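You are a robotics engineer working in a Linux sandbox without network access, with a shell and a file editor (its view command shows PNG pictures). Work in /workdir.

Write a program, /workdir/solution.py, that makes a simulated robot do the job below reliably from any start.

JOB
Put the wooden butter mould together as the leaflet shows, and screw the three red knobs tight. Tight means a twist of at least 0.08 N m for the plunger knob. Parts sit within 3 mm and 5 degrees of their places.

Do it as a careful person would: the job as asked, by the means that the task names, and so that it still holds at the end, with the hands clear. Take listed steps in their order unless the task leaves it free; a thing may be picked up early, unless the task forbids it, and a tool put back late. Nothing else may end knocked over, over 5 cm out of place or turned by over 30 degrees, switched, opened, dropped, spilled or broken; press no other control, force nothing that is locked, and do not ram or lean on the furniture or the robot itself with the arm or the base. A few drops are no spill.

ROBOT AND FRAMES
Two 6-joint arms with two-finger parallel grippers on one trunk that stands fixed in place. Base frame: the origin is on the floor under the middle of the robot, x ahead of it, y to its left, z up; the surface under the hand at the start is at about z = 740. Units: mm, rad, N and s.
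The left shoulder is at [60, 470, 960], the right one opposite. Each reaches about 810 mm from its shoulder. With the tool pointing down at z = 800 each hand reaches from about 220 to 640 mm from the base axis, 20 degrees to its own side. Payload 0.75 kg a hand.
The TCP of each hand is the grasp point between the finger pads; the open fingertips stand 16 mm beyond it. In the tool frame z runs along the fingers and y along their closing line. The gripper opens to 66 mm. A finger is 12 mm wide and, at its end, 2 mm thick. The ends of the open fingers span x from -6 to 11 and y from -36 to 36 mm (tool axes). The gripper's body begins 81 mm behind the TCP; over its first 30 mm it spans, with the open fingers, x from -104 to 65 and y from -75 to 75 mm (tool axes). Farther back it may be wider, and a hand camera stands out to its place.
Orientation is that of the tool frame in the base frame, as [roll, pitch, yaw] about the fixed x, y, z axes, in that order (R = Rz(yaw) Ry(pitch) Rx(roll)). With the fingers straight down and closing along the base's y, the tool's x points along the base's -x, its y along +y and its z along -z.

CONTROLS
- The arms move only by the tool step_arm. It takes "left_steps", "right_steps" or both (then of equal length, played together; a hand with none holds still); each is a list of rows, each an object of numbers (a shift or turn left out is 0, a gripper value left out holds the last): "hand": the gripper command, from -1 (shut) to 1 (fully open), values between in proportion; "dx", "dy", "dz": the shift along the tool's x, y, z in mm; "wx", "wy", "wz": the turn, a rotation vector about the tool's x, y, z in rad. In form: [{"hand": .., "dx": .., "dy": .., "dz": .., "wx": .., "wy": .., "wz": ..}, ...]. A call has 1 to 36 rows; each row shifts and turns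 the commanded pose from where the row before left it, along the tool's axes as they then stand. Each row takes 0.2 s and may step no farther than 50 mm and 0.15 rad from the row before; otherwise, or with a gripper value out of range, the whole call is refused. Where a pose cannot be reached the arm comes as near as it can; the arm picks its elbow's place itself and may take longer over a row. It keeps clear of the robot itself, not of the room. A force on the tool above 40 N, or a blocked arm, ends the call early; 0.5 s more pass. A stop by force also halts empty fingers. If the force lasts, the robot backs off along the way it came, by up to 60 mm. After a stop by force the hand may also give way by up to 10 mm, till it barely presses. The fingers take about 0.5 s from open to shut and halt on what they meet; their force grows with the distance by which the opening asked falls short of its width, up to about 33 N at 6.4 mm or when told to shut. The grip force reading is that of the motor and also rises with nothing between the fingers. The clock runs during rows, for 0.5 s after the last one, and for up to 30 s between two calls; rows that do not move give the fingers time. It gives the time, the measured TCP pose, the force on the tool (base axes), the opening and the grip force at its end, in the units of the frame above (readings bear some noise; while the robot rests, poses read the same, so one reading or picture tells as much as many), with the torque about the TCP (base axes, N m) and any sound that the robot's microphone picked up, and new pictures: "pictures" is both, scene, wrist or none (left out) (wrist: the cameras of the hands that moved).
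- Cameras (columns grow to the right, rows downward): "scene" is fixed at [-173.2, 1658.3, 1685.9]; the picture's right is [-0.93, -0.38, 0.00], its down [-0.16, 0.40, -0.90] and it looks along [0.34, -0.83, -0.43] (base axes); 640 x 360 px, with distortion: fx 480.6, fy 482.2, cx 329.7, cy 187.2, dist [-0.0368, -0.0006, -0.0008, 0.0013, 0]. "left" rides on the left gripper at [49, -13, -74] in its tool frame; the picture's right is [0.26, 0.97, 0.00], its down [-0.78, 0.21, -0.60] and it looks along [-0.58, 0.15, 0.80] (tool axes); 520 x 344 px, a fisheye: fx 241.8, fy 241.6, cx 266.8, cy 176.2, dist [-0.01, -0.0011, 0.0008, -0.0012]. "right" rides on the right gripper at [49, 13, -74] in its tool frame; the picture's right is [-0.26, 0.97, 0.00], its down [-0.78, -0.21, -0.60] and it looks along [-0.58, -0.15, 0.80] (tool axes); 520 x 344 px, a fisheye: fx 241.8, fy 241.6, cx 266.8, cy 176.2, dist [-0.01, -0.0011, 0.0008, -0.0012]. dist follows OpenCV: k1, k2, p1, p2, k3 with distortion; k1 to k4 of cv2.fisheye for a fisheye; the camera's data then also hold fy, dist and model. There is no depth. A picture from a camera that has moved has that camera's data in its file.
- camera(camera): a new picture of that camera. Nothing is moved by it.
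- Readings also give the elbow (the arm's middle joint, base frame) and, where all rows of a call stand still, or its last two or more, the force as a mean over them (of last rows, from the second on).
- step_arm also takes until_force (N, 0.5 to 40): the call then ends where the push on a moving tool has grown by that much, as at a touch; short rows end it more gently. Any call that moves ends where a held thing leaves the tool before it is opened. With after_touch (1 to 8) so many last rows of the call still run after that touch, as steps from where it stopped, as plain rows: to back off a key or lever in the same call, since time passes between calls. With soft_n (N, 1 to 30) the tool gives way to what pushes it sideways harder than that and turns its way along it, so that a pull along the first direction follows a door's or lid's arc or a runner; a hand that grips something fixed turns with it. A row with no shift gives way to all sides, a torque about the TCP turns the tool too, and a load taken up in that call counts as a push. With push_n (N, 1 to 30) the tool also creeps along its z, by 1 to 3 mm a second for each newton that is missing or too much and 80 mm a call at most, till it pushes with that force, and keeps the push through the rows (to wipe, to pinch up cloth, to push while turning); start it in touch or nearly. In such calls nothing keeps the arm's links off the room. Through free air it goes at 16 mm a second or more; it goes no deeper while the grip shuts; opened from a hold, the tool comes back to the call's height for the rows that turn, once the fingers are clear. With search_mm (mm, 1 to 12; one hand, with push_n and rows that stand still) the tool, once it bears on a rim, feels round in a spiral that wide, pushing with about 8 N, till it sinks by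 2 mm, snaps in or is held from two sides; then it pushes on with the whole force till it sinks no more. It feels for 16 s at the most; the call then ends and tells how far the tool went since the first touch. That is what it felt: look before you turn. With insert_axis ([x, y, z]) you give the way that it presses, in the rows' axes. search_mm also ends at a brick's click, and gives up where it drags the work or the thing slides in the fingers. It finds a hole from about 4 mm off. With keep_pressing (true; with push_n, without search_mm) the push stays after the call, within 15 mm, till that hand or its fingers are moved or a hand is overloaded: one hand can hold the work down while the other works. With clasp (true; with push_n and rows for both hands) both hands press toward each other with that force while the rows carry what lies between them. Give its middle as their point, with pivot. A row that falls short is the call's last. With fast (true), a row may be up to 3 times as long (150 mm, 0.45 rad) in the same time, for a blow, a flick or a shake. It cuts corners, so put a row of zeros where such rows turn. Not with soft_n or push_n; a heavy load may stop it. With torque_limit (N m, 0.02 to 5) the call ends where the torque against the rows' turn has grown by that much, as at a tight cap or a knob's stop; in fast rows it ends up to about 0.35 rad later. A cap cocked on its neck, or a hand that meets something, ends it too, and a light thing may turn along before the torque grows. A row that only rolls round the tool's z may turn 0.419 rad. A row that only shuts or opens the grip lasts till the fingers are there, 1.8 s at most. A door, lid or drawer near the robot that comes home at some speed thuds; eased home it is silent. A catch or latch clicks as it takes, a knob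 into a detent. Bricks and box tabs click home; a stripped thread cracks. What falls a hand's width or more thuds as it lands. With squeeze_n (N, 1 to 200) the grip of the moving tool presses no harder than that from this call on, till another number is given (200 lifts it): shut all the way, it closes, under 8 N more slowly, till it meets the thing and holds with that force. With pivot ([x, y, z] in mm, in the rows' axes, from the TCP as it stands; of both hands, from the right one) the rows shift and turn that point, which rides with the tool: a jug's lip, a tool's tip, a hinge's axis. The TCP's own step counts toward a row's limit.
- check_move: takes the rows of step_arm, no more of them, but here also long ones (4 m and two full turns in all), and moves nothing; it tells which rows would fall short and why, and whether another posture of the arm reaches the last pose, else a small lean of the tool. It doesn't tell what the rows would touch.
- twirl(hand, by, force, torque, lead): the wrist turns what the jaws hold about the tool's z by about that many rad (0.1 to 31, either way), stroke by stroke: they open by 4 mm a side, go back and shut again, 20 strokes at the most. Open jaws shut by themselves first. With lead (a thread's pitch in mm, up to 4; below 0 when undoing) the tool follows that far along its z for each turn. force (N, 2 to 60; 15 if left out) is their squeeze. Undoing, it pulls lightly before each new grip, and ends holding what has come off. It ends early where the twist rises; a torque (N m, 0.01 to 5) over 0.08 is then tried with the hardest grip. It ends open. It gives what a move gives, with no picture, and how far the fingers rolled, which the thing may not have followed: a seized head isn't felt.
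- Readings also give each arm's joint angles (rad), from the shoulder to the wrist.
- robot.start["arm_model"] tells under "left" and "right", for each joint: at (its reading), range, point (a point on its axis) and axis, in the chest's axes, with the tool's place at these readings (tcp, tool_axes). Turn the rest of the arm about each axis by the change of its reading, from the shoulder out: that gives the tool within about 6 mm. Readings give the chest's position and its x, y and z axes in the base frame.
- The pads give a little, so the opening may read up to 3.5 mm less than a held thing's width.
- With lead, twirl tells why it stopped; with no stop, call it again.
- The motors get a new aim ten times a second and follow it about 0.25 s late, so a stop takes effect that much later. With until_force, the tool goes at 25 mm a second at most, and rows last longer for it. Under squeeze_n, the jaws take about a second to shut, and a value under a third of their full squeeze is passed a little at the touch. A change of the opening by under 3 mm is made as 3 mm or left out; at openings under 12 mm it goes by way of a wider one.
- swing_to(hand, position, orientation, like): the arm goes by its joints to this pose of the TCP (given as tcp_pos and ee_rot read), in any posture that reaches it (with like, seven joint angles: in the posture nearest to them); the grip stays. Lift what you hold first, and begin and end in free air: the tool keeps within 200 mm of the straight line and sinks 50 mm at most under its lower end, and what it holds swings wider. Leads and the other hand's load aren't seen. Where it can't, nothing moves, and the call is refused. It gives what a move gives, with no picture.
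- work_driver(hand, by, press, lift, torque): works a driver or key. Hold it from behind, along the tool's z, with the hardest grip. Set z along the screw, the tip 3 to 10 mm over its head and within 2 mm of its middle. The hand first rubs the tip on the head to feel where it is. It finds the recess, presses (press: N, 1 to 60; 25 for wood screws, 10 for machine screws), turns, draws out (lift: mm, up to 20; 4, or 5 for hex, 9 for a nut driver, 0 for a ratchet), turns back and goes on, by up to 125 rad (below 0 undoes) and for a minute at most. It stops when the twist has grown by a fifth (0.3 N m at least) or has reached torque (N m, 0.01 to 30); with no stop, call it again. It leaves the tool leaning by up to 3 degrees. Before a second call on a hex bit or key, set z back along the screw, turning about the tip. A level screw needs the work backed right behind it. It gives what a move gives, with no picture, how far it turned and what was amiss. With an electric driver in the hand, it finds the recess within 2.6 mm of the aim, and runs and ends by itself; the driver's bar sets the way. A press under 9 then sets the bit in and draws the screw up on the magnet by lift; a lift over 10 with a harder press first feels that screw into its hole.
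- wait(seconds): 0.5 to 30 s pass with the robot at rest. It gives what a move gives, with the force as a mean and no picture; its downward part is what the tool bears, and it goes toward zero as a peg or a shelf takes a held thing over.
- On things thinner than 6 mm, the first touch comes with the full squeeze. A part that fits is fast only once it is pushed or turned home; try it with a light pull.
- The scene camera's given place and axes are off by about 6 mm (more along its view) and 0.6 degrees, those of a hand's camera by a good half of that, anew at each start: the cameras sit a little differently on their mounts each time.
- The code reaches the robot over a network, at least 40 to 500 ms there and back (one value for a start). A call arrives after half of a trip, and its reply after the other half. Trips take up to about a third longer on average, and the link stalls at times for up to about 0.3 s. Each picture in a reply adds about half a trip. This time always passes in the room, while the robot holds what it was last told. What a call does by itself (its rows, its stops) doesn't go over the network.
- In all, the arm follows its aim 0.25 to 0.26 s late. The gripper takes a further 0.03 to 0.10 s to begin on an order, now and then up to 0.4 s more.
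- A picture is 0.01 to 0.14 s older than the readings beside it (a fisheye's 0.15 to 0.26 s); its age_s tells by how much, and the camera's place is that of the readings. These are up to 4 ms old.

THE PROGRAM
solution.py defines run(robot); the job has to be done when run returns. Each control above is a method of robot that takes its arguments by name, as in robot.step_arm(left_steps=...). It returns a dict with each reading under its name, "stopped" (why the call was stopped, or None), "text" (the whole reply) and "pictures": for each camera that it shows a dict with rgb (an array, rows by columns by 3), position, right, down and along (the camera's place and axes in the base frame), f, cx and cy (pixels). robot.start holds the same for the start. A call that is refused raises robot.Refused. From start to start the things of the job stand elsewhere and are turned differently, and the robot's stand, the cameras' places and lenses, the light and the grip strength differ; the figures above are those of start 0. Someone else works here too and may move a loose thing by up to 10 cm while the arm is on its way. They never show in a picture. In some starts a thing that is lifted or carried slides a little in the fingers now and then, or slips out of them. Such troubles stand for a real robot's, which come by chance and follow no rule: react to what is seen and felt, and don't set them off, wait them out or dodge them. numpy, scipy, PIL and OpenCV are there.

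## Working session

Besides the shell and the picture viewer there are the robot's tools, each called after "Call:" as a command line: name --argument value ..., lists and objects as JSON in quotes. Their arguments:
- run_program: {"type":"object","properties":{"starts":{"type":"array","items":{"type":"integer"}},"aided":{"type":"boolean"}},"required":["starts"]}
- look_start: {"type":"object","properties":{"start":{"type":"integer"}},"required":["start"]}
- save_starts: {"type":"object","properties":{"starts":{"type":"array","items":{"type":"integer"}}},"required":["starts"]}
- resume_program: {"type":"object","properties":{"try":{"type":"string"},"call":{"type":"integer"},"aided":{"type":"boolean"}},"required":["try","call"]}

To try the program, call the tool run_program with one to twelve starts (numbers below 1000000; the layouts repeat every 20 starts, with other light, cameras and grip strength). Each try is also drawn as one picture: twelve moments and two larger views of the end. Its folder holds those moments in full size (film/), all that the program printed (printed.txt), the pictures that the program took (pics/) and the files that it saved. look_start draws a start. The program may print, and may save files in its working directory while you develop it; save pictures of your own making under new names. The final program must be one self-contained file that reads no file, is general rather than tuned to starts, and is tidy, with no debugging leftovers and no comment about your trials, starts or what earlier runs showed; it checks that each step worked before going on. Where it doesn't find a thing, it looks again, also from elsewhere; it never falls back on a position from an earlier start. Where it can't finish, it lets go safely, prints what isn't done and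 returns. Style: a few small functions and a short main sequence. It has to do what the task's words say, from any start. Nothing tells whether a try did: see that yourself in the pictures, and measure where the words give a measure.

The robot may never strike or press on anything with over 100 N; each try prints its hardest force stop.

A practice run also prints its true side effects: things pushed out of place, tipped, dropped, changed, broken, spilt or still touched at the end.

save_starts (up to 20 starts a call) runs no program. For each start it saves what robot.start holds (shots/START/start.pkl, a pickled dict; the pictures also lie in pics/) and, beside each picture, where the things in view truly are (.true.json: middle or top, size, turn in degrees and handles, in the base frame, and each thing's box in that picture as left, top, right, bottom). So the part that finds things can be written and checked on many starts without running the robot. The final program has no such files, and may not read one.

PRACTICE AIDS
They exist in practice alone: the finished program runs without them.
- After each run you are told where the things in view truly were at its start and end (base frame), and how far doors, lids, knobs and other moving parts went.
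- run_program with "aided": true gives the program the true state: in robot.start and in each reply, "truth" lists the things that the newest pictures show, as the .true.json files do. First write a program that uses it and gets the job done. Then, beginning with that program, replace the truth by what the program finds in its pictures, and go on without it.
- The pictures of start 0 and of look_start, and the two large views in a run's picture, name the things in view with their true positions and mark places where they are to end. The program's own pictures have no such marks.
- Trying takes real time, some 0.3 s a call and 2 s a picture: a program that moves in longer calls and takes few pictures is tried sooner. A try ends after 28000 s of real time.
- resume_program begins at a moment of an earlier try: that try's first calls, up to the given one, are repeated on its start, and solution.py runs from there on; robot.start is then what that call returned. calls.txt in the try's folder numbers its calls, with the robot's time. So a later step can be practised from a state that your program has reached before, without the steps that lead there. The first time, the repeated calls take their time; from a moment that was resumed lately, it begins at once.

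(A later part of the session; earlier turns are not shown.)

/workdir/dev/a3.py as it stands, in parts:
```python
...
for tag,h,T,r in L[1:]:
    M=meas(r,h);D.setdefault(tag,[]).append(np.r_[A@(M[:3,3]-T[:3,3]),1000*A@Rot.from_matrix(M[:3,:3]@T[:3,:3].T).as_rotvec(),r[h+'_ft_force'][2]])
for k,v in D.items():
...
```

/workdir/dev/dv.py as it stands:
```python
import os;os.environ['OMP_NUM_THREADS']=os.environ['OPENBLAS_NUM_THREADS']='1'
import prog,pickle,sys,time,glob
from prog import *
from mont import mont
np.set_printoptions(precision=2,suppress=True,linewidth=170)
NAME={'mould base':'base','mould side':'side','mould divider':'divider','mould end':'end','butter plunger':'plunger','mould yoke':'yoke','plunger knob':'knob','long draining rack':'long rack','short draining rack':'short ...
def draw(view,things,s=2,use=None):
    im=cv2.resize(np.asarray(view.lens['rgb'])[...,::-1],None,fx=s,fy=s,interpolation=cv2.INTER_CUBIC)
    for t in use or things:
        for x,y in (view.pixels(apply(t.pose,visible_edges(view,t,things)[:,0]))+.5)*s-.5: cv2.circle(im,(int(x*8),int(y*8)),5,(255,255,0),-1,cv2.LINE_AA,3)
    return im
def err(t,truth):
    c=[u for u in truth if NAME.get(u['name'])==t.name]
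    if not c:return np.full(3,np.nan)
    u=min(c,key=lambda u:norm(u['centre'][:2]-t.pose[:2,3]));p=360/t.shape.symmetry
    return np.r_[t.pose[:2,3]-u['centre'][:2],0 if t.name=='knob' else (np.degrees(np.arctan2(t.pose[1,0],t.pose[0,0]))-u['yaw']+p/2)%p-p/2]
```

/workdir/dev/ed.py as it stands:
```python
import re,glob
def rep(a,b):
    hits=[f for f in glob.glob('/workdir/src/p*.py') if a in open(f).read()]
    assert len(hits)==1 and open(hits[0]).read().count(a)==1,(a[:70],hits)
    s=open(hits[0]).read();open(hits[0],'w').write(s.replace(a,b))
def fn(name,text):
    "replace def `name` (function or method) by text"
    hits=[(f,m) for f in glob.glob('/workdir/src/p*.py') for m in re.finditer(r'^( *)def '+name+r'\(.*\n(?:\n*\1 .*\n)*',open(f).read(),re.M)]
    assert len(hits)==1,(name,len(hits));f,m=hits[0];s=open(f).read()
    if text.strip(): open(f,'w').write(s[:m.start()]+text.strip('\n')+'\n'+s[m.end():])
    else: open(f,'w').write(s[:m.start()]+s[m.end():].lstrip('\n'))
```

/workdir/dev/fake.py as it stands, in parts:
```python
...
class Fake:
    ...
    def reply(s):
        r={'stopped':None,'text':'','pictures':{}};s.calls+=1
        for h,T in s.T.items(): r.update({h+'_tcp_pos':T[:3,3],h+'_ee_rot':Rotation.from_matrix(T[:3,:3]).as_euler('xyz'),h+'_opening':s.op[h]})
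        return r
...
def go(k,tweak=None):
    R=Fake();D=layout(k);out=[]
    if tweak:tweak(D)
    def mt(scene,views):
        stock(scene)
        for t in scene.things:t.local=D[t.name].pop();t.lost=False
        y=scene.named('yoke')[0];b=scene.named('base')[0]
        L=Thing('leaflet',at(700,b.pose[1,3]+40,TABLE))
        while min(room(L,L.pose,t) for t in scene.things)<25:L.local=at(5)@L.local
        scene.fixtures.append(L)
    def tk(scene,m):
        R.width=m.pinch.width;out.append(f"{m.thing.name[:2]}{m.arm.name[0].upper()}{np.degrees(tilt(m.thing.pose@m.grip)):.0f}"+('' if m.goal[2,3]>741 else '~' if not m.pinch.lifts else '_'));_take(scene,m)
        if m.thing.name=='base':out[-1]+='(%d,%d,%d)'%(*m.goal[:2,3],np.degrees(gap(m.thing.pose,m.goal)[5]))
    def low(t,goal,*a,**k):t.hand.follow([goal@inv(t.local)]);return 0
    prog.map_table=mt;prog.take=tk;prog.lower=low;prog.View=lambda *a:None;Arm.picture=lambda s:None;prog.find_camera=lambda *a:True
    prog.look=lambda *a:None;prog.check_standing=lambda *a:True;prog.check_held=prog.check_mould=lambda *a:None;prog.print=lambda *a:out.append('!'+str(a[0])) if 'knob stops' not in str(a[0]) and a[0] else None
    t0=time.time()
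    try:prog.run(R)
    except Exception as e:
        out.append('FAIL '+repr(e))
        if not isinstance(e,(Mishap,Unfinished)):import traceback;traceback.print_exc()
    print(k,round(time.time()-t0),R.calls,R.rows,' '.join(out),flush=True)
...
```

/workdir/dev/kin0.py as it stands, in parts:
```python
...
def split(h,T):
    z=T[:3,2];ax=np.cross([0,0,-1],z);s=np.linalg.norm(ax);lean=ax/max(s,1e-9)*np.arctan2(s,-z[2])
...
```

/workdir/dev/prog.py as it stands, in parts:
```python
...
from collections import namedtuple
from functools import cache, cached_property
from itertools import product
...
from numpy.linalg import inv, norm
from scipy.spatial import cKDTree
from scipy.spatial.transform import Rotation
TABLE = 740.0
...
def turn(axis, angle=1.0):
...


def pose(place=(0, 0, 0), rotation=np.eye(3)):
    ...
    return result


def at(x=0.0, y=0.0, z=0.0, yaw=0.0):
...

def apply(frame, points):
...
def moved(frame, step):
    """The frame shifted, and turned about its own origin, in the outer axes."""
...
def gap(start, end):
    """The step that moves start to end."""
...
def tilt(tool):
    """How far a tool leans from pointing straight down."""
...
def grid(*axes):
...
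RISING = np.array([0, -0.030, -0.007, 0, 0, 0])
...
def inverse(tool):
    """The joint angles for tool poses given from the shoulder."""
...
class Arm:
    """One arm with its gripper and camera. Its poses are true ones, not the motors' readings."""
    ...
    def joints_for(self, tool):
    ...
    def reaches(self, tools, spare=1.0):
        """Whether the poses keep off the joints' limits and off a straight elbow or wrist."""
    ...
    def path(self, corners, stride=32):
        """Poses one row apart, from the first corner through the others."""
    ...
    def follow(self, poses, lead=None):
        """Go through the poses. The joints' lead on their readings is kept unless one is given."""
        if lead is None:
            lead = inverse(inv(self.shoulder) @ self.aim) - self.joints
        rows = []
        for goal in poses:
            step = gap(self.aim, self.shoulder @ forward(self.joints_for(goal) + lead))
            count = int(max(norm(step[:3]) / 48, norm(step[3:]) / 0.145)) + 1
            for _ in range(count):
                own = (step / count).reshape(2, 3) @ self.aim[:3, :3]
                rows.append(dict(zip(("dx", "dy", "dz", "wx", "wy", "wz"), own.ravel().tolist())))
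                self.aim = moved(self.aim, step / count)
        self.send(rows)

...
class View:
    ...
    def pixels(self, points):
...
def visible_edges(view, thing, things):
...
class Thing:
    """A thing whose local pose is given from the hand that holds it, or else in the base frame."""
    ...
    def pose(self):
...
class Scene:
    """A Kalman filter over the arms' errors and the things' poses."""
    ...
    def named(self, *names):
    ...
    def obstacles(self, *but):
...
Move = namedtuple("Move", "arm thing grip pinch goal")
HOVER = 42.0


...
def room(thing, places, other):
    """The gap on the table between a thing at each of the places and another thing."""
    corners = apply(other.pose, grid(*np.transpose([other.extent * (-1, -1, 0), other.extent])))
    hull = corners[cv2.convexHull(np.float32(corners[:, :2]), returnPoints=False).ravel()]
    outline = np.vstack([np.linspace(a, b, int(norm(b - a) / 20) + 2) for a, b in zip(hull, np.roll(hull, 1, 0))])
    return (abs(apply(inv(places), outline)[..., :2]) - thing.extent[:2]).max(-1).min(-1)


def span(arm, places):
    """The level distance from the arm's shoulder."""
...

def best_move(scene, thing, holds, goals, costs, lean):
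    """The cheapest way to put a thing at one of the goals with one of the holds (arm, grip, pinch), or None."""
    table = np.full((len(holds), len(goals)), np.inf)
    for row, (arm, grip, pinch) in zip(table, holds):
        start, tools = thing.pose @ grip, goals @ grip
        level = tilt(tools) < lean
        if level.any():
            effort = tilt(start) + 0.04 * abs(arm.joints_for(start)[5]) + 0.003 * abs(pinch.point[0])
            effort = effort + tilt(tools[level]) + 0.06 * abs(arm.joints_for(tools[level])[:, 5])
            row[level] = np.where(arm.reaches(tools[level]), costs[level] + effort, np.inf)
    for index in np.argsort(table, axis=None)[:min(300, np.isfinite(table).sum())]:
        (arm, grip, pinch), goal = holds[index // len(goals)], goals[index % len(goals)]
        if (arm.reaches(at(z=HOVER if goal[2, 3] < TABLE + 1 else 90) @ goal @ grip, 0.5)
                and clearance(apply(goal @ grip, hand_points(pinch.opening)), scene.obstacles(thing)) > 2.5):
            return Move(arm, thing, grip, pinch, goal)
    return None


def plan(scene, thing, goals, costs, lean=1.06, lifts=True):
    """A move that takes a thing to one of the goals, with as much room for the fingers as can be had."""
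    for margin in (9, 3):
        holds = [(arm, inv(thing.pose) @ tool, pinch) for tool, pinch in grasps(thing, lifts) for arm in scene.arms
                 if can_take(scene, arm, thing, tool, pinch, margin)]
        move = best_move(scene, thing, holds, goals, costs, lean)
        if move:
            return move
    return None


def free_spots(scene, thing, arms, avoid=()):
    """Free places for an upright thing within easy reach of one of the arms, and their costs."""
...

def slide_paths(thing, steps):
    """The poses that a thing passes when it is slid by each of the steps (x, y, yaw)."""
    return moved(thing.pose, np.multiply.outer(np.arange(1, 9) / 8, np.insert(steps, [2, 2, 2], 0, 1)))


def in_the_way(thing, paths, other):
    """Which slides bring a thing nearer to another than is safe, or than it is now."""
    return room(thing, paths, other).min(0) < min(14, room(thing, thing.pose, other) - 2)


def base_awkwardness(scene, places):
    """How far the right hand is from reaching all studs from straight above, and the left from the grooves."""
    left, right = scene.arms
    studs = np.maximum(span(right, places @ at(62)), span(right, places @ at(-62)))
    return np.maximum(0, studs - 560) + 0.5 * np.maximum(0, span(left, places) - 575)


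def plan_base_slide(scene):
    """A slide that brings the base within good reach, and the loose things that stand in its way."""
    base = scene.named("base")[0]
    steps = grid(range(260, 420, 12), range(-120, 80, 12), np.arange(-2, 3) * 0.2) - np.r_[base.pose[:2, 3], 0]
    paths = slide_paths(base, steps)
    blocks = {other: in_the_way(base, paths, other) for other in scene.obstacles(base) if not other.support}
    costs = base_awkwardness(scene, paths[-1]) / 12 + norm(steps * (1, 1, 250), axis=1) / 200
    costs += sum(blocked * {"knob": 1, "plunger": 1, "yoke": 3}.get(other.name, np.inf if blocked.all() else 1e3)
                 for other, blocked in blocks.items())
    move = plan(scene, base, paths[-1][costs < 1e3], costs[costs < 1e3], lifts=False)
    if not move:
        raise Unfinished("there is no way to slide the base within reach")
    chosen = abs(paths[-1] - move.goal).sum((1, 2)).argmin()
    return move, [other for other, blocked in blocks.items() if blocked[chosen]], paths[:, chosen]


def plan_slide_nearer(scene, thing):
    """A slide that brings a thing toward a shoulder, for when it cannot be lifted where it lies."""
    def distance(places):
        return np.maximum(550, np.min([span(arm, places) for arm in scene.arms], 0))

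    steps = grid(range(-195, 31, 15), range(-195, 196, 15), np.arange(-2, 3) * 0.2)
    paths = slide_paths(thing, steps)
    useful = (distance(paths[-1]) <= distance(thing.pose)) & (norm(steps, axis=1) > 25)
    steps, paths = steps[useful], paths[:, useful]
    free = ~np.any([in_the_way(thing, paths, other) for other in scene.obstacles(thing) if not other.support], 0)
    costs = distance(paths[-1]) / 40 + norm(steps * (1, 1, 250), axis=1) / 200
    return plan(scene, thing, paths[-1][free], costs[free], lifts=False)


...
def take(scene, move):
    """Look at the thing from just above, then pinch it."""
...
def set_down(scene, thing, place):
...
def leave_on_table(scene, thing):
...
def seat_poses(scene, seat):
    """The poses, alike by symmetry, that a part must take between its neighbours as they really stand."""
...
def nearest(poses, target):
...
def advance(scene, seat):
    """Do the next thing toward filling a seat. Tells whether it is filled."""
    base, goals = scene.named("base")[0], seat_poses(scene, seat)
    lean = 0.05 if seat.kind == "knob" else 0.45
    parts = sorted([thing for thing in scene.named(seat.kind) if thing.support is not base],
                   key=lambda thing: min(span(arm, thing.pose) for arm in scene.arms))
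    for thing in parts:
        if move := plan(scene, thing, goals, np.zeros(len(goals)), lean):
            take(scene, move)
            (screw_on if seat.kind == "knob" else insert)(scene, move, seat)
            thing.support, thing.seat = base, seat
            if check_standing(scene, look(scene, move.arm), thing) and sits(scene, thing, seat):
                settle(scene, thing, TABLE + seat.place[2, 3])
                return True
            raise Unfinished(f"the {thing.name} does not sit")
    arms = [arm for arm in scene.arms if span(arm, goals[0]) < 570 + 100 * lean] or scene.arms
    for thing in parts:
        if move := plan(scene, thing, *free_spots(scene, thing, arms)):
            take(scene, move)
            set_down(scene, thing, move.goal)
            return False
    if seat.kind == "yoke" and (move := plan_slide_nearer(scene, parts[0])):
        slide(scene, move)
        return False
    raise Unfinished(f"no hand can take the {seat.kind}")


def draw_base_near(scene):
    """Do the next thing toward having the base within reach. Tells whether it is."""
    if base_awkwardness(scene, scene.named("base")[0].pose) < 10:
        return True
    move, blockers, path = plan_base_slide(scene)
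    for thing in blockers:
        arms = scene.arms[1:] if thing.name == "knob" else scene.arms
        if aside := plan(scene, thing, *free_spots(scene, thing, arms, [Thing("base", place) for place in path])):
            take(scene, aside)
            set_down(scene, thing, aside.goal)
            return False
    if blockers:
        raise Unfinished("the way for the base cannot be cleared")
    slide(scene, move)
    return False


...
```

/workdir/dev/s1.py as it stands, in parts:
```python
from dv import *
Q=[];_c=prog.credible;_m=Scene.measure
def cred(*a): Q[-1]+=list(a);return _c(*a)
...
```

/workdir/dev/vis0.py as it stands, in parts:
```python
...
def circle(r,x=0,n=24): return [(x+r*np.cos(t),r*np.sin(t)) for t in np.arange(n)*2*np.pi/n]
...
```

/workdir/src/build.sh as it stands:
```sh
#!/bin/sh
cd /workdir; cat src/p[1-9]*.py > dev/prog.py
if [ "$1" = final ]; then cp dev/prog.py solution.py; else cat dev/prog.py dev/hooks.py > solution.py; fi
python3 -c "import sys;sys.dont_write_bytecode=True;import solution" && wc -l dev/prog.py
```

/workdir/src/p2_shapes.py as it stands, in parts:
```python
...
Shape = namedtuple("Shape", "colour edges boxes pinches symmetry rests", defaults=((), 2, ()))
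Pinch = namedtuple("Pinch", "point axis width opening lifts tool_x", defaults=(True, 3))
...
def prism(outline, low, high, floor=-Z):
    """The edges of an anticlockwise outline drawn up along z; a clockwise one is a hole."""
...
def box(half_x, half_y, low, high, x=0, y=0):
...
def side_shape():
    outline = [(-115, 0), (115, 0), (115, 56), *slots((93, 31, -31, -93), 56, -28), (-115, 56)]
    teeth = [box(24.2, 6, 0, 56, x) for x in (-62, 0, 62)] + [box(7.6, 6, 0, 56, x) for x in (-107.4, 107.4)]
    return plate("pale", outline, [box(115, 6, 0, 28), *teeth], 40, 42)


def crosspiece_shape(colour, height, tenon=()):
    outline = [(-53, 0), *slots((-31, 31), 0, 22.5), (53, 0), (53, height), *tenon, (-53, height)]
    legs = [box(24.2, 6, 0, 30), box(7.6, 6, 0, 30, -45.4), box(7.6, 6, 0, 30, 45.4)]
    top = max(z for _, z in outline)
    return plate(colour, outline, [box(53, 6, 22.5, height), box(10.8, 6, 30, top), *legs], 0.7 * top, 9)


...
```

```bash
cd /workdir/src; PYTHONPATH=../dev python3 - <<'E'
from ed import *
fn('plate','''
def plate(colour, outline, boxes, grip_height, tabs):
    """A plate is taken by its faces, or edgewise by one of its tabs, given by height and width."""
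    pinches = [Pinch(grip_height * Z, Y, 12, 23)] + [Pinch(z * Z, X, width, width + 7) for z, width in tabs]
    return Shape(colour, prism(outline, -6, 6) @ turn(X, -np.pi / 2), boxes, pinches, 2, (np.pi / 2,))
''')
rep("*teeth], 40, 42)","*teeth], 40, [(44, 48.4)])")
rep('''    return plate(colour, outline, [box(53, 6, 22.5, height), box(10.8, 6, 30, top), *legs], 0.7 * top, 9)''',
'''    tabs = [(9, 48.4), (74, 21.6)] if tenon else [(9, 48.4)]
    return plate(colour, outline, [box(53, 6, 22.5, height), box(10.8, 6, 30, top), *legs], 0.7 * top, tabs)''')
rep("def best_move(scene, thing, holds, goals, costs, lean):","def best_move(scene, thing, holds, goals, costs, lean=1.06, above=20):")
rep("arm.reaches(at(z=HOVER if goal[2, 3] < TABLE + 1 else 90) @ goal @ grip, 0.5)","arm.reaches(at(z=above) @ goal @ grip, 0.5)")
rep("0.003 * abs(pinch.point[0])","0.003 * abs(pinch.point[0]) + 0.02 * pinch.width")
rep("def plan(scene, thing, goals, costs, lean=1.06, lifts=True):","def plan(scene, thing, goals, costs, lifts=True, **limits):")
rep("best_move(scene, thing, holds, goals, costs, lean)\n","best_move(scene, thing, holds, goals, costs, **limits)\n")
rep("plan(scene, thing, goals, np.zeros(len(goals)), lean)","plan(scene, thing, goals, np.zeros(len(goals)), lean=lean, above=seat.entry + 14)")
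for n in('in_the_way','plan_base_slide','plan_slide_nearer','base_awkwardness'):fn(n,'')
fn('slide_paths','''
def slide_route(scene, thing, awkwardness):
    """The poses through which to slide a thing to a less awkward place, round whatever cannot be put aside."""
    shifts, yaws = np.arange(-24, 25) * 12, np.arange(-12, 13) * 0.08
    places = moved(thing.pose, grid(shifts, shifts, [0], [0], [0], yaws)).reshape(len(shifts), len(shifts), -1, 4, 4)
    toll = np.ones(places.shape[:3])
    for other in scene.obstacles(thing):
        if not other.support:
            squeeze = np.clip(1 - room(thing, places, other) / 20, 0, 1)
            toll += 1.5 * squeeze if other.name in SMALL else 2000 * squeeze ** 5
    cost = awkwardness(places) + 4 * toll + 12 * abs(yaws)
    steps = norm(grid(*[(-1, 0, 1)] * 3), axis=1).reshape(3, 3, 3) / 2
    for _ in range(60):
        cost = np.minimum(cost, grey_erosion(cost, structure=-steps, mode="nearest") + toll / 2)
    cost, route = np.pad(cost, 1, constant_values=np.inf), [np.array(toll.shape) // 2]
    while True:
        around = cost[tuple(slice(i, i + 3) for i in route[-1])] + steps
        if around.min() + toll[tuple(route[-1])] / 2 > around[1, 1, 1] + 1e-6:
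            return places[tuple(np.transpose(route))]
        route.append(route[-1] + np.unravel_index(around.argmin(), around.shape) - 1)
''')
rep("HOVER = 42.0",'HOVER = 42.0\nSMALL = ("knob", "plunger")')
rep("from scipy.spatial import cKDTree","from scipy.ndimage import grey_erosion\nfrom scipy.spatial import cKDTree")
rep('''    return (abs(apply(inv(places), outline)[..., :2]) - thing.extent[:2]).max(-1).min(-1)''','''    back, least = inv(places)[..., :2, :], np.inf
    for x, y, _ in outline:
        beyond = abs(back[..., 0] * x + back[..., 1] * y + back[..., 3]) - thing.extent[:2]
        least = np.minimum(least, np.maximum(beyond[..., 0], beyond[..., 1]))
    return least''')
fn('slide','''
def put_aside(scene, thing, arms, avoid=()):
    """Stand a thing upright on a free spot that one of the arms reaches easily. Tells whether a hand could."""
    move = plan(scene, thing, *free_spots(scene, thing, arms, avoid))
    if move:
        take(scene, move)
        set_down(scene, thing, move.goal)
    return bool(move)


def slide(scene, thing, awkwardness):
    """Draw a thing over the table to a less awkward place, or first clear its way. Tells whether anything was done."""
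    route = slide_route(scene, thing, awkwardness)
    for other in scene.named(*SMALL):
        if not other.support and room(thing, route, other).min() < min(10, room(thing, route[0], other) - 2):
            return put_aside(scene, other, scene.arms[other.name == "knob":], [Thing(thing.name, place) for place in route])
    move = len(route) > 1 and plan(scene, thing, route[1:], -0.2 * np.arange(len(route) - 1), lifts=False)
    if move:
        take(scene, move)
        for place in [*route[1:abs(route - move.goal).sum((1, 2)).argmin()], move.goal, move.goal]:
            move.arm.follow(move.arm.path([move.arm.tool, place @ inv(thing.local)], 8))
        leave_on_table(scene, thing)
    return bool(move)
''')
rep('''            lead = inverse(inv(self.shoulder) @ self.aim) - self.joints
''','''            lead = inverse(inv(self.shoulder) @ self.aim) - self.joints
            shoulder = self.joints_for(poses[-1])[1] - self.joints[1]
            if abs(shoulder) > 0.012:
                lead[1] = max(lead[1], 0) if shoulder > 0 else min(lead[1], 0.8 * RISING[1])
''')
rep('''    for thing in parts:
        if move := plan(scene, thing, *free_spots(scene, thing, arms)):
            take(scene, move)
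            set_down(scene, thing, move.goal)
            return False
    if seat.kind == "yoke" and (move := plan_slide_nearer(scene, parts[0])):
        slide(scene, move)
        return False
''','''    if any(put_aside(scene, thing, arms) for thing in parts) or slide(scene, parts[0], partial(remoteness, scene)):
        return False
''')
rep("cache, cached_property","cache, cached_property, partial")
fn('draw_base_near','''
def remoteness(scene, places):
    return 2 * np.maximum(0, np.min([span(arm, places) for arm in scene.arms], 0) - 570)


def base_awkwardness(scene, places):
    """How far the right hand is from reaching all studs from straight above, and the left from the grooves."""
    left, right = scene.arms
    studs = np.maximum(span(right, places @ at(62)), span(right, places @ at(-62)))
    return 2 * np.maximum(0, studs - 560) + 0.5 * np.maximum(0, span(left, places) - 575)


def draw_base_near(scene):
    """Do the next thing toward having the base within reach. Tells whether it is."""
    base = scene.named("base")[0]
    return base_awkwardness(scene, base.pose) < 20 or not slide(scene, base, partial(base_awkwardness, scene))
''')
E
./build.sh; cd ../dev; sed -i 's/t.local=D\[t.name\].pop();/t.local=D[t.name].pop() if D[t.name] else at(300,-400,740);/' fake.py; python3 fake.py 0 1 2 3 4 5 6 7 8 9 2>&1 | tail -20 & python3 fake.py 10 11 12 13 14 15 16 17 18 19 2>&1 | tail -20; wait
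```

```text
1295 dev/prog.py
0 11 315 1454 baL0~(309,-44,0) siL0 siL5 diR0 diR0 enR5 enR5 plL0 plL30_ plL15 plL55_ plL0 yoL20~ yoL0 knR0 knR0 knR40_ knR0
1 7 281 1297 baL0~(332,-20,27) siL0 siL0 diR0 diR0 enR0 enR10 plL20 plL20 plL25 yoL20~ yoL0 knR0 knR0 knR45_ knR0
2 8 200 1056 baL0~(341,-28,0) siL0 siL5 diR0 diR0 enR5 enR0 plL10 plR0 plL25 yoR10~ FAIL Unfinished('no hand can take the yoke')
3 13 333 1617 baL0~(309,-41,36) siL5 siL0 diR0 diR10 enR20 enR30_ enR5 plL15 plL0 plL35_ plL0 yoL10~ yoL0 knR0 knR5_ knR0 knL45_ knL0
4 12 304 1385 baL0~(344,-19,0) siL0 siL0 diR0 diR0 enR0 enR0 plL0 plL35_ plL15 plR50_ plR0 yoL0 knR0 knR5_ knR0 knR10_ knR0
5 9 278 1310 baL0~(338,-36,22) siL0 siL25 diR0 diR0 enR5 enR5 plL10 plL0 plL20 yoR30~ yoL10 knR0 knR0 knR0
6 11 284 1264 baR0~(332,-31,-4) siL5 siL0 diR0 diR0 enR0 enR0 plL0 plL10 plL15 knR0_ yoR25~ yoR0 knR0 knR0 knR0
7 10 261 1208 baL0~(288,-23,0) siL0 siL0 diR0 diR0 enR5 enR0 plL0 plL10 plL25 yoL0 knR0 knR0 knR15_ knR0
8 12 296 1387 plL0_ knR0_ baL0~(286,-24,0) siL0 siL0 diR0 diR0 enR0 enR15 plL10 plL5 plL20 yoL15 knR0 knR0 knL40_ knL0
9 13 308 1357 plL0_ baL0~(317,-37,0) siL0 siL0 diR0 diR0 enR5 enR5 plL0 plL20 plL20 yoL25~ yoL0 knR0 knR0 knR30_ knR0
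10 11 295 1340 baR0~(313,-33,0) siL0 siL0 diR0 diR0 enR0 enR5 plL15 plL30_ plL0 plL45_ plR0 yoR25 knR0 knR0 knR30_ knR0
11 8 290 1352 baR0~(339,-37,0) siL0 siL20 diR0 diR0 enR5 enR5 plR0 plL10 plL20 yoL35~ yoL0 knR0 knR0 knR15_ knR0
12 15 322 1456 plL0_ knR0_ baL0~(310,-35,0) siL0 siL0 diR0 diR0 enR5 enR10 plL0 plL15 plL35_ plL0 yoL15~ yoL0 knR0 knR0 knR0
13 10 307 1365 baL0~(332,-20,45) siL0 siL0 diR0 diR0 enR0 enR0 plL10 plL5 plL45_ plL0 yoL25~ yoL0 knR0 knR0 knR5_ knR0
14 8 273 1221 baL0~(331,-11,0) siL0 siL0 diR0 diR0 enR5 enR0 plL10 plL5 plL30_ plL0 yoL0 knR0 knR0 knR35_ knR0
15 11 292 1323 plL0_ baL0~(283,-22,0) siL0 siL0 diR0 diR0 enR15 enR25 plL0 plL10 plL15 yoL30~ yoL0 knR0 knR0 knR0
16 11 305 1379 knR0_ baL0~(300,-31,0) siL0 siL0 diR0 diR0 enR5 enR0 plL0 plL15 plL25 yoL25~ yoL0 knR0 knR0 knR5_ knR0
17 12 305 1360 baL0~(294,-25,0) siL0 siL0 diR0 diR0 enR5 enR0 plL0 plL15 plL15 yoL30~ yoL5~ yoL0 knR0 knR5_ knR0 knR20_ knR0
18 14 329 1517 plL0_ knR0_ baL0~(331,-37,13) siL0 siL0 diR0 diR5 enR15 enR30_ enR0 plL0 plR15 plL0 yoL15~ yoL0 knR0 knR0 knR0
19 9 288 1377 knR0_ baL0~(334,-23,0) siL0 siL0 diR0 diR10 enR20 enR35_ enR0 plL0 plL15 plL15 yoL45_ yoL0 knR0 knR0 knR0
```

```bash
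cd /workdir
cat > dev/hooks.py <<'E'


# ---- development hooks (never part of the final program)
import pickle as _pk, time as _tm, traceback as _tb, sys as _sys
np.set_printoptions(precision=2, suppress=True, linewidth=200)
_F = None
def _say(*a):
    if _F: print(f"[{len(_R.log)-1} t{_R.time:.0f}]", *a, file=_F, flush=True)
class _Rec:
    def __init__(s, robot): s.r = robot; s.start = robot.start; s.Refused = robot.Refused; s.log = [('start', {}, robot.start)]; s.time = 0; s.truth = []
    def __getattr__(s, name):
        def call(**kw):
            r = getattr(s.r, name)(**kw); s.log.append((name, kw, r)); s.time = r.get('time', s.time); s.last = r
            if r.get('truth'): s.truth = r['truth']
            odd = [l for l in r['text'].split('\n') if l and not l.startswith(('time', 'left_', 'right_', 'chest'))]
            if odd and not kw.get('pictures') or r['stopped']: _say('   TEXT', name, r['stopped'], odd)
            return r
        return call
def _deg(g): return g * [1, 1, 1, 57.3, 57.3, 57.3]
def _wrap(name, before=None, after=None):
    f = globals()[name]
    def g(*a, **k):
        if before: _say(name, before(*a, **k))
        r = f(*a, **k)
        if after: after(r, *a, **k)
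        return r
    globals()[name] = g
_q = [None]
def _overlay(scene, view):
    im = cv2.resize(np.asarray(view.lens['rgb'])[..., ::-1], None, fx=2, fy=2, interpolation=cv2.INTER_CUBIC)
    for t in scene.things:
        for x, y in (view.pixels(apply(t.pose, visible_edges(view, t, scene.things)[:, 0])) + .5) * 2 - .5: cv2.circle(im, (int(x * 8), int(y * 8)), 9, (0, 255, 0) if t.hand else (255, 255, 0), -1, cv2.LINE_AA, 3)
    im = im[::-1, ::-1].copy(); cv2.putText(im, str(len(_R.log) - 1), (10, 40), 0, 1.2, (255, 255, 255), 2); cv2.imwrite(f'ov_{len(_R.log)-1:04d}.jpg', im)
_measure = Scene.measure
def _m(scene, view, thing, *a, **k):
    _q[0] = None; p = thing.local; r = _measure(scene, view, thing, *a, **k)
    if _q[0] and scene.table_colour and len(scene.fixtures) > 1: _say('     m', thing.name, r, np.array(_q[0]), _deg(gap(p, thing.local)))
    return r
Scene.measure = _m
_wrap('credible', after=lambda r, *a: _q.__setitem__(0, a))
_wrap('check_standing', after=lambda r, scene, view, *a: _overlay(scene, view))
_wrap('check_held', after=lambda r, scene, view, *a: _overlay(scene, view))
_wrap('look', after=lambda view, scene, arm: (_overlay(scene, view), _say('  look', arm.name, [t.name for t in scene.things if t.lost])))
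_wrap('take', lambda s, m: (m.thing.name, m.arm.name, m.thing.pose[:3, 3], 'tilt', round(57.3 * tilt(m.thing.pose @ m.grip)), 'goal', m.goal[:3, 3]),
      lambda r, s, m: _say('  took', m.arm.opening, _deg(gap(pose(), m.thing.local @ m.grip))))
_wrap('locate', lambda s, t: t.name, lambda r, s, t: _say('  located', t.name, _deg(gap(pose(), t.pose))))
_wrap('release', lambda s, t: t.name)
_wrap('wiggle', lambda t, s: s)
_wrap('sits', after=lambda r, s, t, seat: _say('  sits', t.name, r, _deg(gap(seat.place, inv(s.named('base')[0].pose) @ t.pose)), _deg(gap(nearest(seat_poses(s, seat), t.pose), t.pose))))
_wrap('map_table', after=lambda r, s, v: _say('map', [(t.name, t.pose[:2, 3].round().tolist()) for t in s.things + s.fixtures if not t.support], 'lost', [t.name for t in s.things if t.lost]))
_lower, _follow, _cur = lower, Arm.follow, []
def lower(thing, goal, *a, **k):
    _cur[:] = [thing, goal]
    try: return _lower(thing, goal, *a, **k)
    finally: _cur.clear()
def _f(arm, *a, **k):
    _follow(arm, *a, **k)
    if _cur: _say('       l', _deg(gap(_cur[1], _cur[0].pose)), 'F', _R.last[arm.name + '_ft_force'], 'lead', (1e3 * (inverse(inv(arm.shoulder) @ arm.aim) - arm.joints)).round())
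Arm.follow = _f
_run = run
def run(robot):
    global _R, _F
    _R = _Rec(robot); _F = open('trace.txt', 'w'); t0 = _tm.process_time()
    globals()['print'] = lambda *a, **k: __import__('builtins').print(*a, **k) if k else (_say('PRINT', *a), None)[1]
    try: _run(_R); _say('END')
    except Exception: _say(_tb.format_exc())
    finally: _say('cpu', _tm.process_time() - t0); _pk.dump(_R.log, open('log.pkl', 'wb'))
E
src/build.sh
```

```text
1295 dev/prog.py
```

Call:
run_program --starts '[7,13]' --aided true

```text
start 7: the program ran to its end; ended at 298 s after 184 calls; force stops 0; side effects: mould divider2 is still touched; picture: runs/011_start7/film.png
truly, at the start (base frame, mm): mould base middle [396.0, 61.0, 751.0], turned -91.0 degrees; mould side middle [413.0, 386.0, 776.0], turned -89.0 degrees; mould side middle [455.0, 387.0, 776.0], turned -89.0 degrees; mould divider middle [428.0, -168.0, 772.0], turned -101.0 degrees; mould divider middle [472.0, -176.0, 772.0], turned -101.0 degrees; mould end middle [515.0, -184.0, 788.0], turned -101.0 degrees; mould end middle [558.0, -192.0, 788.0], turned -101.0 degrees; butter plunger middle [733.0, 487.0, 785.0], turned 16.0 degrees; butter plunger middle [533.0, 354.0, 785.0], turned -90.0 degrees; butter plunger middle [607.0, 423.0, 785.0], turned -44.0 degrees; mould yoke middle [564.0, 178.0, 746.0], turned -79.0 degrees; plunger knob middle [663.0, -277.0, 753.0], turned -9.0 degrees; plunger knob middle [532.0, -302.0, 753.0], turned -96.0 degrees; plunger knob middle [367.0, -211.0, 753.0], turned 3.0 degrees; short draining rack middle [493.0, -180.0, 750.0], turned -101.0 degrees; long draining rack middle [434.0, 386.0, 750.0], turned -89.0 degrees
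truly, at the end (base frame, mm): mould base middle [279.0, -11.0, 751.0], turned -92.0 degrees; mould side middle [248.0, -10.0, 784.0], turned -92.0 degrees; mould side middle [310.0, -13.0, 784.0], turned -92.0 degrees; mould divider middle [280.0, 20.0, 788.0], turned 178.0 degrees; mould divider middle [279.0, -46.0, 845.0], turned 178.0 degrees; mould end middle [510.0, -185.0, 788.0], turned -100.0 degrees; mould end middle [554.0, -193.0, 788.0], turned -100.0 degrees; butter plunger middle [733.0, 487.0, 785.0], turned 16.0 degrees; butter plunger middle [533.0, 354.0, 785.0], turned -90.0 degrees; butter plunger middle [607.0, 423.0, 785.0], turned -44.0 degrees; mould yoke middle [564.0, 178.0, 746.0], turned -79.0 degrees; plunger knob middle [663.0, -277.0, 753.0], turned -9.0 degrees; plunger knob middle [532.0, -302.0, 753.0], turned -96.0 degrees; plunger knob middle [367.0, -211.0, 753.0], turned 3.0 degrees; short draining rack middle [489.0, -181.0, 750.0], turned -100.0 degrees; long draining rack middle [427.0, 386.0, 750.0], turned -88.0 degrees

start 13: the program ran to its end; ended at 375 s after 232 calls; force stops 0; side effects: none; picture: runs/011_start13/film.png
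truly, at the start (base frame, mm): mould base middle [416.0, 64.0, 751.0], turned 130.0 degrees; mould side middle [488.0, 365.0, 776.0], turned -94.0 degrees; mould side middle [529.0, 362.0, 776.0], turned -94.0 degrees; mould divider middle [380.0, -182.0, 772.0], turned -92.0 degrees; mould divider middle [424.0, -183.0, 772.0], turned -92.0 degrees; mould end middle [468.0, -184.0, 788.0], turned -92.0 degrees; mould end middle [512.0, -186.0, 788.0], turned -92.0 degrees; butter plunger middle [776.0, 367.0, 785.0], turned -169.0 degrees; butter plunger middle [392.0, 428.0, 785.0], turned 6.0 degrees; butter plunger middle [634.0, 313.0, 785.0], turned 175.0 degrees; mould yoke middle [625.0, 39.0, 746.0], turned -98.0 degrees; plunger knob middle [619.0, -248.0, 753.0], turned -95.0 degrees; plunger knob middle [467.0, -432.0, 753.0], turned 121.0 degrees; plunger knob middle [275.0, -232.0, 753.0], turned 46.0 degrees; short draining rack middle [446.0, -184.0, 750.0], turned -92.0 degrees
truly, at the end (base frame, mm): mould base middle [269.0, -14.0, 751.0], turned 89.0 degrees; mould side middle [299.0, -13.0, 784.0], turned -91.0 degrees; mould side middle [237.0, -12.0, 784.0], turned -91.0 degrees; mould divider middle [268.0, -44.0, 787.0], turned 179.0 degrees; mould divider middle [269.0, 18.0, 787.0], turned 179.0 degrees; mould end middle [266.0, -106.0, 803.0], turned -1.0 degrees; mould end middle [516.0, -190.0, 788.0], turned -92.0 degrees; butter plunger middle [776.0, 367.0, 785.0], turned -169.0 degrees; butter plunger middle [392.0, 428.0, 785.0], turned 6.0 degrees; butter plunger middle [634.0, 313.0, 785.0], turned 175.0 degrees; mould yoke middle [625.0, 39.0, 746.0], turned -98.0 degrees; plunger knob middle [619.0, -248.0, 753.0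], turned -95.0 degrees; plunger knob middle [467.0, -432.0, 753.0], turned 121.0 degrees; plunger knob middle [275.0, -232.0, 753.0], turned 46.0 degrees; short draining rack middle [439.0, -186.0, 750.0], turned -92.0 degrees; long draining rack middle [504.0, 364.0, 750.0], turned -94.0 degrees
```

```bash
cd /workdir/runs; cut -c1-170 011_start7/trace.txt | head -120; echo; tail -32 011_start13/trace.txt | cut -c1-170
```

```text
[2 t4]    TEXT step_arm None ["right joints allow a turn about the tool's z of: [3.142, -2.793]"]
[4 t6]    TEXT step_arm None ["left joints allow a turn about the tool's z of: [4.014, -1.92]"]
[6 t9]    TEXT step_arm None ["left joints allow a turn about the tool's z of: [3.665, -2.443]"]
[8 t13]    TEXT step_arm None ["left joints allow a turn about the tool's z of: [4.887, -1.047]"]
[10 t20]    TEXT step_arm None ["left joints allow a turn about the tool's z of: [1.571, -4.363]"]
[12 t23]    TEXT step_arm None ["left joints allow a turn about the tool's z of: [1.222, -4.712]"]
[14 t29]    TEXT step_arm None ["left joints allow a turn about the tool's z of: [2.967, -2.967]"]
[16 t33]    TEXT step_arm None ["left joints allow a turn about the tool's z of: [1.745, -4.189]"]
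[18 t37]    TEXT step_arm None ["left joints allow a turn about the tool's z of: [2.967, -2.967]"]
[20 t40]    TEXT step_arm None ["left joints allow a turn about the tool's z of: [2.793, -3.142]"]
[21 t43]    TEXT step_arm None ["right joints allow a turn about the tool's z of: [1.92, -4.014]"]
[23 t46]    TEXT step_arm None ["right joints allow a turn about the tool's z of: [2.443, -3.665]"]
[25 t50]    TEXT step_arm None ["right joints allow a turn about the tool's z of: [1.047, -4.887]"]
[27 t57]    TEXT step_arm None ["right joints allow a turn about the tool's z of: [4.363, -1.745]"]
[29 t61]    TEXT step_arm None ["right joints allow a turn about the tool's z of: [4.712, -1.222]"]
[31 t66]    TEXT step_arm None ["right joints allow a turn about the tool's z of: [2.967, -3.142]"]
[33 t70]    TEXT step_arm None ["right joints allow a turn about the tool's z of: [4.189, -1.745]"]
[35 t75]    TEXT step_arm None ["right joints allow a turn about the tool's z of: [2.967, -2.967]"]
[36 t76] map [('base', [398.0, 62.0]), ('long rack', [434.0, 388.0]), ('short rack', [497.0, -179.0]), ('yoke', [566.0, 180.0]), ('plunger', [534.0, 356.0]), ('plunger', 
[36 t76] take ('base', 'left', array([398.41,  61.8 , 740.  ]), 'tilt', 0, 'goal', array([290.41, -22.2 , 740.  ]))
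[37 t97]    TEXT step_arm None ["left joints allow a turn about the tool's z of: [2.793, -3.142]"]
[38 t98]    TEXT step_arm None ["right joints allow a turn about the tool's z of: [3.142, -2.793]"]
[39 t102]    TEXT step_arm None ["left joints allow a turn about the tool's z of: [2.269, -3.665]"]
[40 t104]    TEXT step_arm None ["left joints allow a turn about the tool's z of: [2.269, -3.665]"]
[41 t104]   look left []
[41 t104]      m base True [0.69 1.   3.93] [ 0.33 -0.77 -0.    0.   -0.   -0.08]
[42 t106]    TEXT step_arm None ["left joints allow a turn about the tool's z of: [2.269, -3.665]"]
[43 t107]    TEXT step_arm None ["left joints allow a turn about the tool's z of: [2.269, -3.665]"]
[44 t108]    TEXT step_arm None ["left joints allow a turn about the tool's z of: [2.269, -3.665]"]
[45 t108]    TEXT step_arm None ["left joints allow a turn about the tool's z of: [2.269, -3.665]"]
[46 t110]    TEXT step_arm None ["left joints allow a turn about the tool's z of: [2.269, -3.665]"]
[46 t110]   took 48.7 [ 1.45  0.    0.06  0.    0.22 -0.  ]
[47 t111]    TEXT step_arm None ["left joints allow a turn about the tool's z of: [2.269, -3.665]"]
[48 t112]    TEXT step_arm None ["left joints allow a turn about the tool's z of: [2.269, -3.665]"]
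[49 t113]    TEXT step_arm None ["left joints allow a turn about the tool's z of: [2.269, -3.665]"]
[50 t114]    TEXT step_arm None ["left joints allow a turn about the tool's z of: [2.269, -3.665]"]
[51 t116]    TEXT step_arm None ["left joints allow a turn about the tool's z of: [2.269, -3.665]"]
[52 t117]    TEXT step_arm None ["left joints allow a turn about the tool's z of: [2.443, -3.665]"]
[53 t118]    TEXT step_arm None ["left joints allow a turn about the tool's z of: [2.443, -3.665]"]
[54 t120]    TEXT step_arm None ["left joints allow a turn about the tool's z of: [2.443, -3.491]"]
[55 t121]    TEXT step_arm None ["left joints allow a turn about the tool's z of: [2.618, -3.491]"]
[56 t122]    TEXT step_arm None ["left joints allow a turn about the tool's z of: [2.618, -3.491]"]
[57 t123]    TEXT step_arm None ["left joints allow a turn about the tool's z of: [2.618, -3.491]"]
[57 t123] release base
[58 t124]    TEXT step_arm None ["left joints allow a turn about the tool's z of: [2.618, -3.491]"]
[59 t126]    TEXT step_arm None ["left joints allow a turn about the tool's z of: [2.618, -3.491]"]
[60 t128]    TEXT step_arm None ["left joints allow a turn about the tool's z of: [2.618, -3.491]"]
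[61 t128]   look left []
[61 t128]      m base True [ 0.73  1.   22.07] [ 0.32  7.02  0.   -0.   -0.   -1.14]
[61 t128] take ('side', 'left', array([414.  , 380.85, 748.  ]), 'tilt', 0, 'goal', array([250.1 , -16.88, 755.  ]))
[62 t130]    TEXT step_arm None ["left joints allow a turn about the tool's z of: [2.618, -3.491]"]
[63 t134]    TEXT step_arm None ["left joints allow a turn about the tool's z of: [3.316, -2.793]"]
[64 t135]    TEXT step_arm None ["left joints allow a turn about the tool's z of: [3.316, -2.793]"]
[65 t136]   look left []
[65 t136]      m long rack True [0.68 1.   2.36] [-0.02  0.25  0.    0.    0.    0.08]
[65 t136]      m side True [0.69 1.   2.77] [ 0.05 -0.26 -0.    0.    0.    0.03]
[65 t136]      m side True [0.71 1.   0.72] [ 0.01 -0.06  0.    0.   -0.    0.21]
[66 t138]    TEXT step_arm None ["left joints allow a turn about the tool's z of: [3.316, -2.793]"]
[67 t139]    TEXT step_arm None ["left joints allow a turn about the tool's z of: [3.316, -2.793]"]
[68 t140]    TEXT step_arm None ["left joints allow a turn about the tool's z of: [3.316, -2.793]"]
[69 t140]    TEXT step_arm None ["left joints allow a turn about the tool's z of: [3.316, -2.793]"]
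[70 t142]    TEXT step_arm None ["left joints allow a turn about the tool's z of: [3.316, -2.793]"]
[70 t142]   took 48.3 [ 0.24 -0.    0.67 -0.    0.01 -0.  ]
[71 t144]    TEXT step_arm None ["left joints allow a turn about the tool's z of: [3.316, -2.793]"]
[72 t147]    TEXT step_arm None ["left joints allow a turn about the tool's z of: [4.189, -1.745]"]
[73 t149]    TEXT step_arm None ["left joints allow a turn about the tool's z of: [4.189, -1.745]"]
[74 t150]   look left []
[74 t150]      m side True [0.7  1.   0.25] [-0.4   0.03 -0.6   0.03 -0.6   0.19]
[74 t150]      m base True [0.72 0.99 1.94] [0.24 1.38 0.   0.   0.   0.14]
[75 t151]    TEXT step_arm None ["left joints allow a turn about the tool's z of: [4.189, -1.92]"]
[75 t151]        l [-1.26  0.13 11.73  0.07 -0.06 -0.05] F [0.7, -0.5, 1.3] lead [ 4. -1. -7. -4. -1. -1.]
[76 t152]    TEXT step_arm None ["left joints allow a turn about the tool's z of: [4.189, -1.92]"]
[76 t152]        l [-0.68  1.76  7.24  0.48  0.15  0.19] F [-2.0, 5.4, 0.9] lead [ 4. -6. -7. -5. -5.  3.]
[77 t153]    TEXT step_arm None ["left joints allow a turn about the tool's z of: [4.189, -1.92]"]
[77 t153]        l [-0.02 -1.43  6.53 -0.28  0.06  0.14] F [-0.5, 1.7, 2.3] lead [ 4. -5. -4. -2. -5.  4.]
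[78 t154]    TEXT step_arm None ["left joints allow a turn about the tool's z of: [4.189, -1.92]"]
[78 t154]        l [ 0.19 -1.73  6.43 -0.4   0.07  0.09] F [-0.3, 1.1, 4.1] lead [ 3. -3. -2.  2. -3.  3.]
[79 t155]    TEXT step_arm None ["left joints allow a turn about the tool's z of: [4.189, -1.92]"]
[79 t155]        l [ 0.09  0.04  3.81  0.01  0.05 -0.02] F [-2.5, 6.4, -0.3] lead [ 2. -4. -2.  3. -3.  1.]
[80 t156]    TEXT step_arm None ["left joints allow a turn about the tool's z of: [4.189, -1.92]"]
[80 t156]        l [ 0.19  1.29  0.89  0.3   0.03 -0.12] F [-2.1, 4.0, 2.4] lead [ 2. -6. -1.  2. -6. -0.]
[81 t156]    TEXT step_arm None ["left joints allow a turn about the tool's z of: [4.189, -1.92]"]
[81 t156]        l [ 0.41  0.89  0.67  0.18 -0.08 -0.11] F [-1.6, 2.5, 6.3] lead [  2.  -3.  -1.  -1. -13.  -1.]
[82 t157]    TEXT step_arm None ["left joints allow a turn about the tool's z of: [4.189, -1.92]"]
[82 t157]        l [ 0.41  0.8   0.67  0.18 -0.08 -0.12] F [-2.4, 5.7, 8.3] lead [  2.   0.   1.  -4. -20.  -2.]
[83 t158]    TEXT step_arm None ["left joints allow a turn about the tool's z of: [4.189, -1.92]"]
[83 t158]        l [ 0.47 -0.48  0.28 -0.1  -0.01 -0.06] F [-3.3, 9.3, 11.2] lead [  1.   2.   3.  -4. -22.  -4.]
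[83 t158] release side
[84 t159]    TEXT step_arm None ["left joints allow a turn about the tool's z of: [4.189, -1.92]"]
[85 t161]    TEXT step_arm None ["left joints allow a turn about the tool's z of: [4.189, -1.92]"]
[86 t162]    TEXT step_arm None ["left joints allow a turn about the tool's z of: [4.189, -1.92]"]
[87 t163]   look left []
[87 t163]      m base True [0.73 0.99 3.68] [ 0.9  -0.45  0.   -0.    0.    0.06]
[87 t163]      m side True [0.72 1.   0.75] [ 0.   -0.2   0.08  0.18 -0.93  0.01]
[87 t163]   sits side True [ 0.79  0.55  0.36  0.94  0.11 -0.05] [ 0.52 -0.81  0.36  0.08 -0.94 -0.05]
[87 t163] take ('side', 'left', array([456.26, 382.  , 748.  ]), 'tilt', 0, 'goal', array([313.2 , -17.76, 755.  ]))
[88 t165]    TEXT step_arm None ["left joints allow a turn about the tool's z of: [4.189, -1.92]"]
[89 t169]    TEXT step_arm None ["left joints allow a turn about the tool's z of: [1.745, -4.363]"]
[90 t170]    TEXT step_arm None ["left joints allow a turn about the tool's z of: [1.745, -4.363]"]
[91 t170]   look left []
[91 t170]      m long rack True [0.73 1.   2.48] [-1.54 -0.35  0.    0.   -0.   -0.1 ]
[91 t170]      m side True [0.68 1.   0.62] [ 0.02  0.43  0.   -0.   -0.   -0.1 ]
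[92 t172]    TEXT step_arm None ["left joints allow a turn about the tool's z of: [1.745, -4.363]"]
[93 t173]    TEXT step_arm None ["left joints allow a turn about the tool's z of: [1.745, -4.363]"]
[94 t174]    TEXT step_arm None ["left joints allow a turn about the tool's z of: [1.745, -4.363]"]
[95 t175]    TEXT step_arm None ["left joints allow a turn about the tool's z of: [1.745, -4.363]"]
[96 t176]    TEXT step_arm None ["left joints allow a turn about the tool's z of: [1.745, -4.363]"]
[96 t176]   took 11.5 [-1.65  0.   -4.28  0.   -0.33 -0.  ]
[97 t178]    TEXT step_arm None ["left joints allow a turn about the tool's z of: [1.745, -4.363]"]
[98 t182]    TEXT step_arm None ["left joints allow a turn about the tool's z of: [2.443, -3.491]"]
[99 t183]    TEXT step_arm None ["left joints allow a turn about the tool's z of: [2.443, -3.491]"]
[100 t184]   look left []
[100 t184]      m side True [0.68 1.   3.28] [0.4  0.05 2.8  0.05 0.21 0.11]
[100 t184]      m base True [0.73 0.97 2.01] [-0.87  0.08  0.   -0.   -0.   -0.25]
[100 t184]      m side True [0.71 1.   0.7 ] [-0.16 -0.23  0.   -0.   -0.   -0.13]
[101 t186]    TEXT step_arm None ["left joints allow a turn about the tool's z of: [2.443, -3.491]"]
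[101 t186]        l [-0.75  0.97  6.86  0.4  -0.02 -0.06] F [1.6, -1.0, 1.8] lead [ -3. -10.   7.   1.  -8.   0.]
[102 t186]    TEXT step_arm None ["left joints allow a turn about the tool's z of: [2.443, -3.491]"]
[102 t186]        l [-0.5   1.22  4.35  0.57 -0.09 -0.  ] F [-1.1, 2.6, 1.3] lead [ -1. -13.  12.  -5. -18.   5.]
[103 t187]    TEXT step_arm None ["left joints allow a turn about the tool's z of: [2.443, -3.491]"]

         ~~~~^^^^
  File "solution.py", line 1294, in run
    persist(scene, advance, seat)
    ~~~~~~~^^^^^^^^^^^^^^^^^^^^^^
  File "solution.py", line 1282, in persist
    if step(scene, *arguments):
       ~~~~^^^^^^^^^^^^^^^^^^^
  File "solution.py", line 1250, in advance
    (screw_on if seat.kind == "knob" else insert)(scene, move, seat)
    ~~~~~~~~~~~~~~~~~~~~~~~~~~~~~~~~~~~~~~~~~~~~~^^^^^^^^^^^^^^^^^^^
  File "solution.py", line 1221, in insert
    goal = bring_over(scene, move, seat)
  File "solution.py", line 1211, in bring_over
    travel(scene, arm, at(z=seat.entry + 14) @ nearest(seat_poses(scene, seat), move.goal) @ inv(thing.local))
    ~~~~~~^^^^^^^^^^^^^^^^^^^^^^^^^^^^^^^^^^^^^^^^^^^^^^^^^^^^^^^^^^^^^^^^^^^^^^^^^^^^^^^^^^^^^^^^^^^^^^^^^^^^
  File "solution.py", line 973, in travel
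    arm.rise(height)
    ~~~~~~~~^^^^^^^^
  File "solution.py", line 372, in rise
    self.follow([self.tool, *self.path([self.tool, at(z=height) @ self.tool], 14)], RISING)
    ~~~~~~~~~~~^^^^^^^^^^^^^^^^^^^^^^^^^^^^^^^^^^^^^^^^^^^^^^^^^^^^^^^^^^^^^^^^^^^^^^^^^^^^
  File "solution.py", line 1352, in _f
    _follow(arm, *a, **k)
    ~~~~~~~^^^^^^^^^^^^^^
  File "solution.py", line 369, in follow
    self.send(rows)
    ~~~~~~~~~^^^^^^
  File "solution.py", line 351, in send
    raise Mishap(f"the {self.name} arm stopped: {reply['stopped'] or 'out of reach'}")
<run_path>.Mishap: the right arm stopped: stopped in row 8 (right hand): the held thing left the tool; the commanded pose is now the measured one

[232 t375] cpu 35.717800946000004
```

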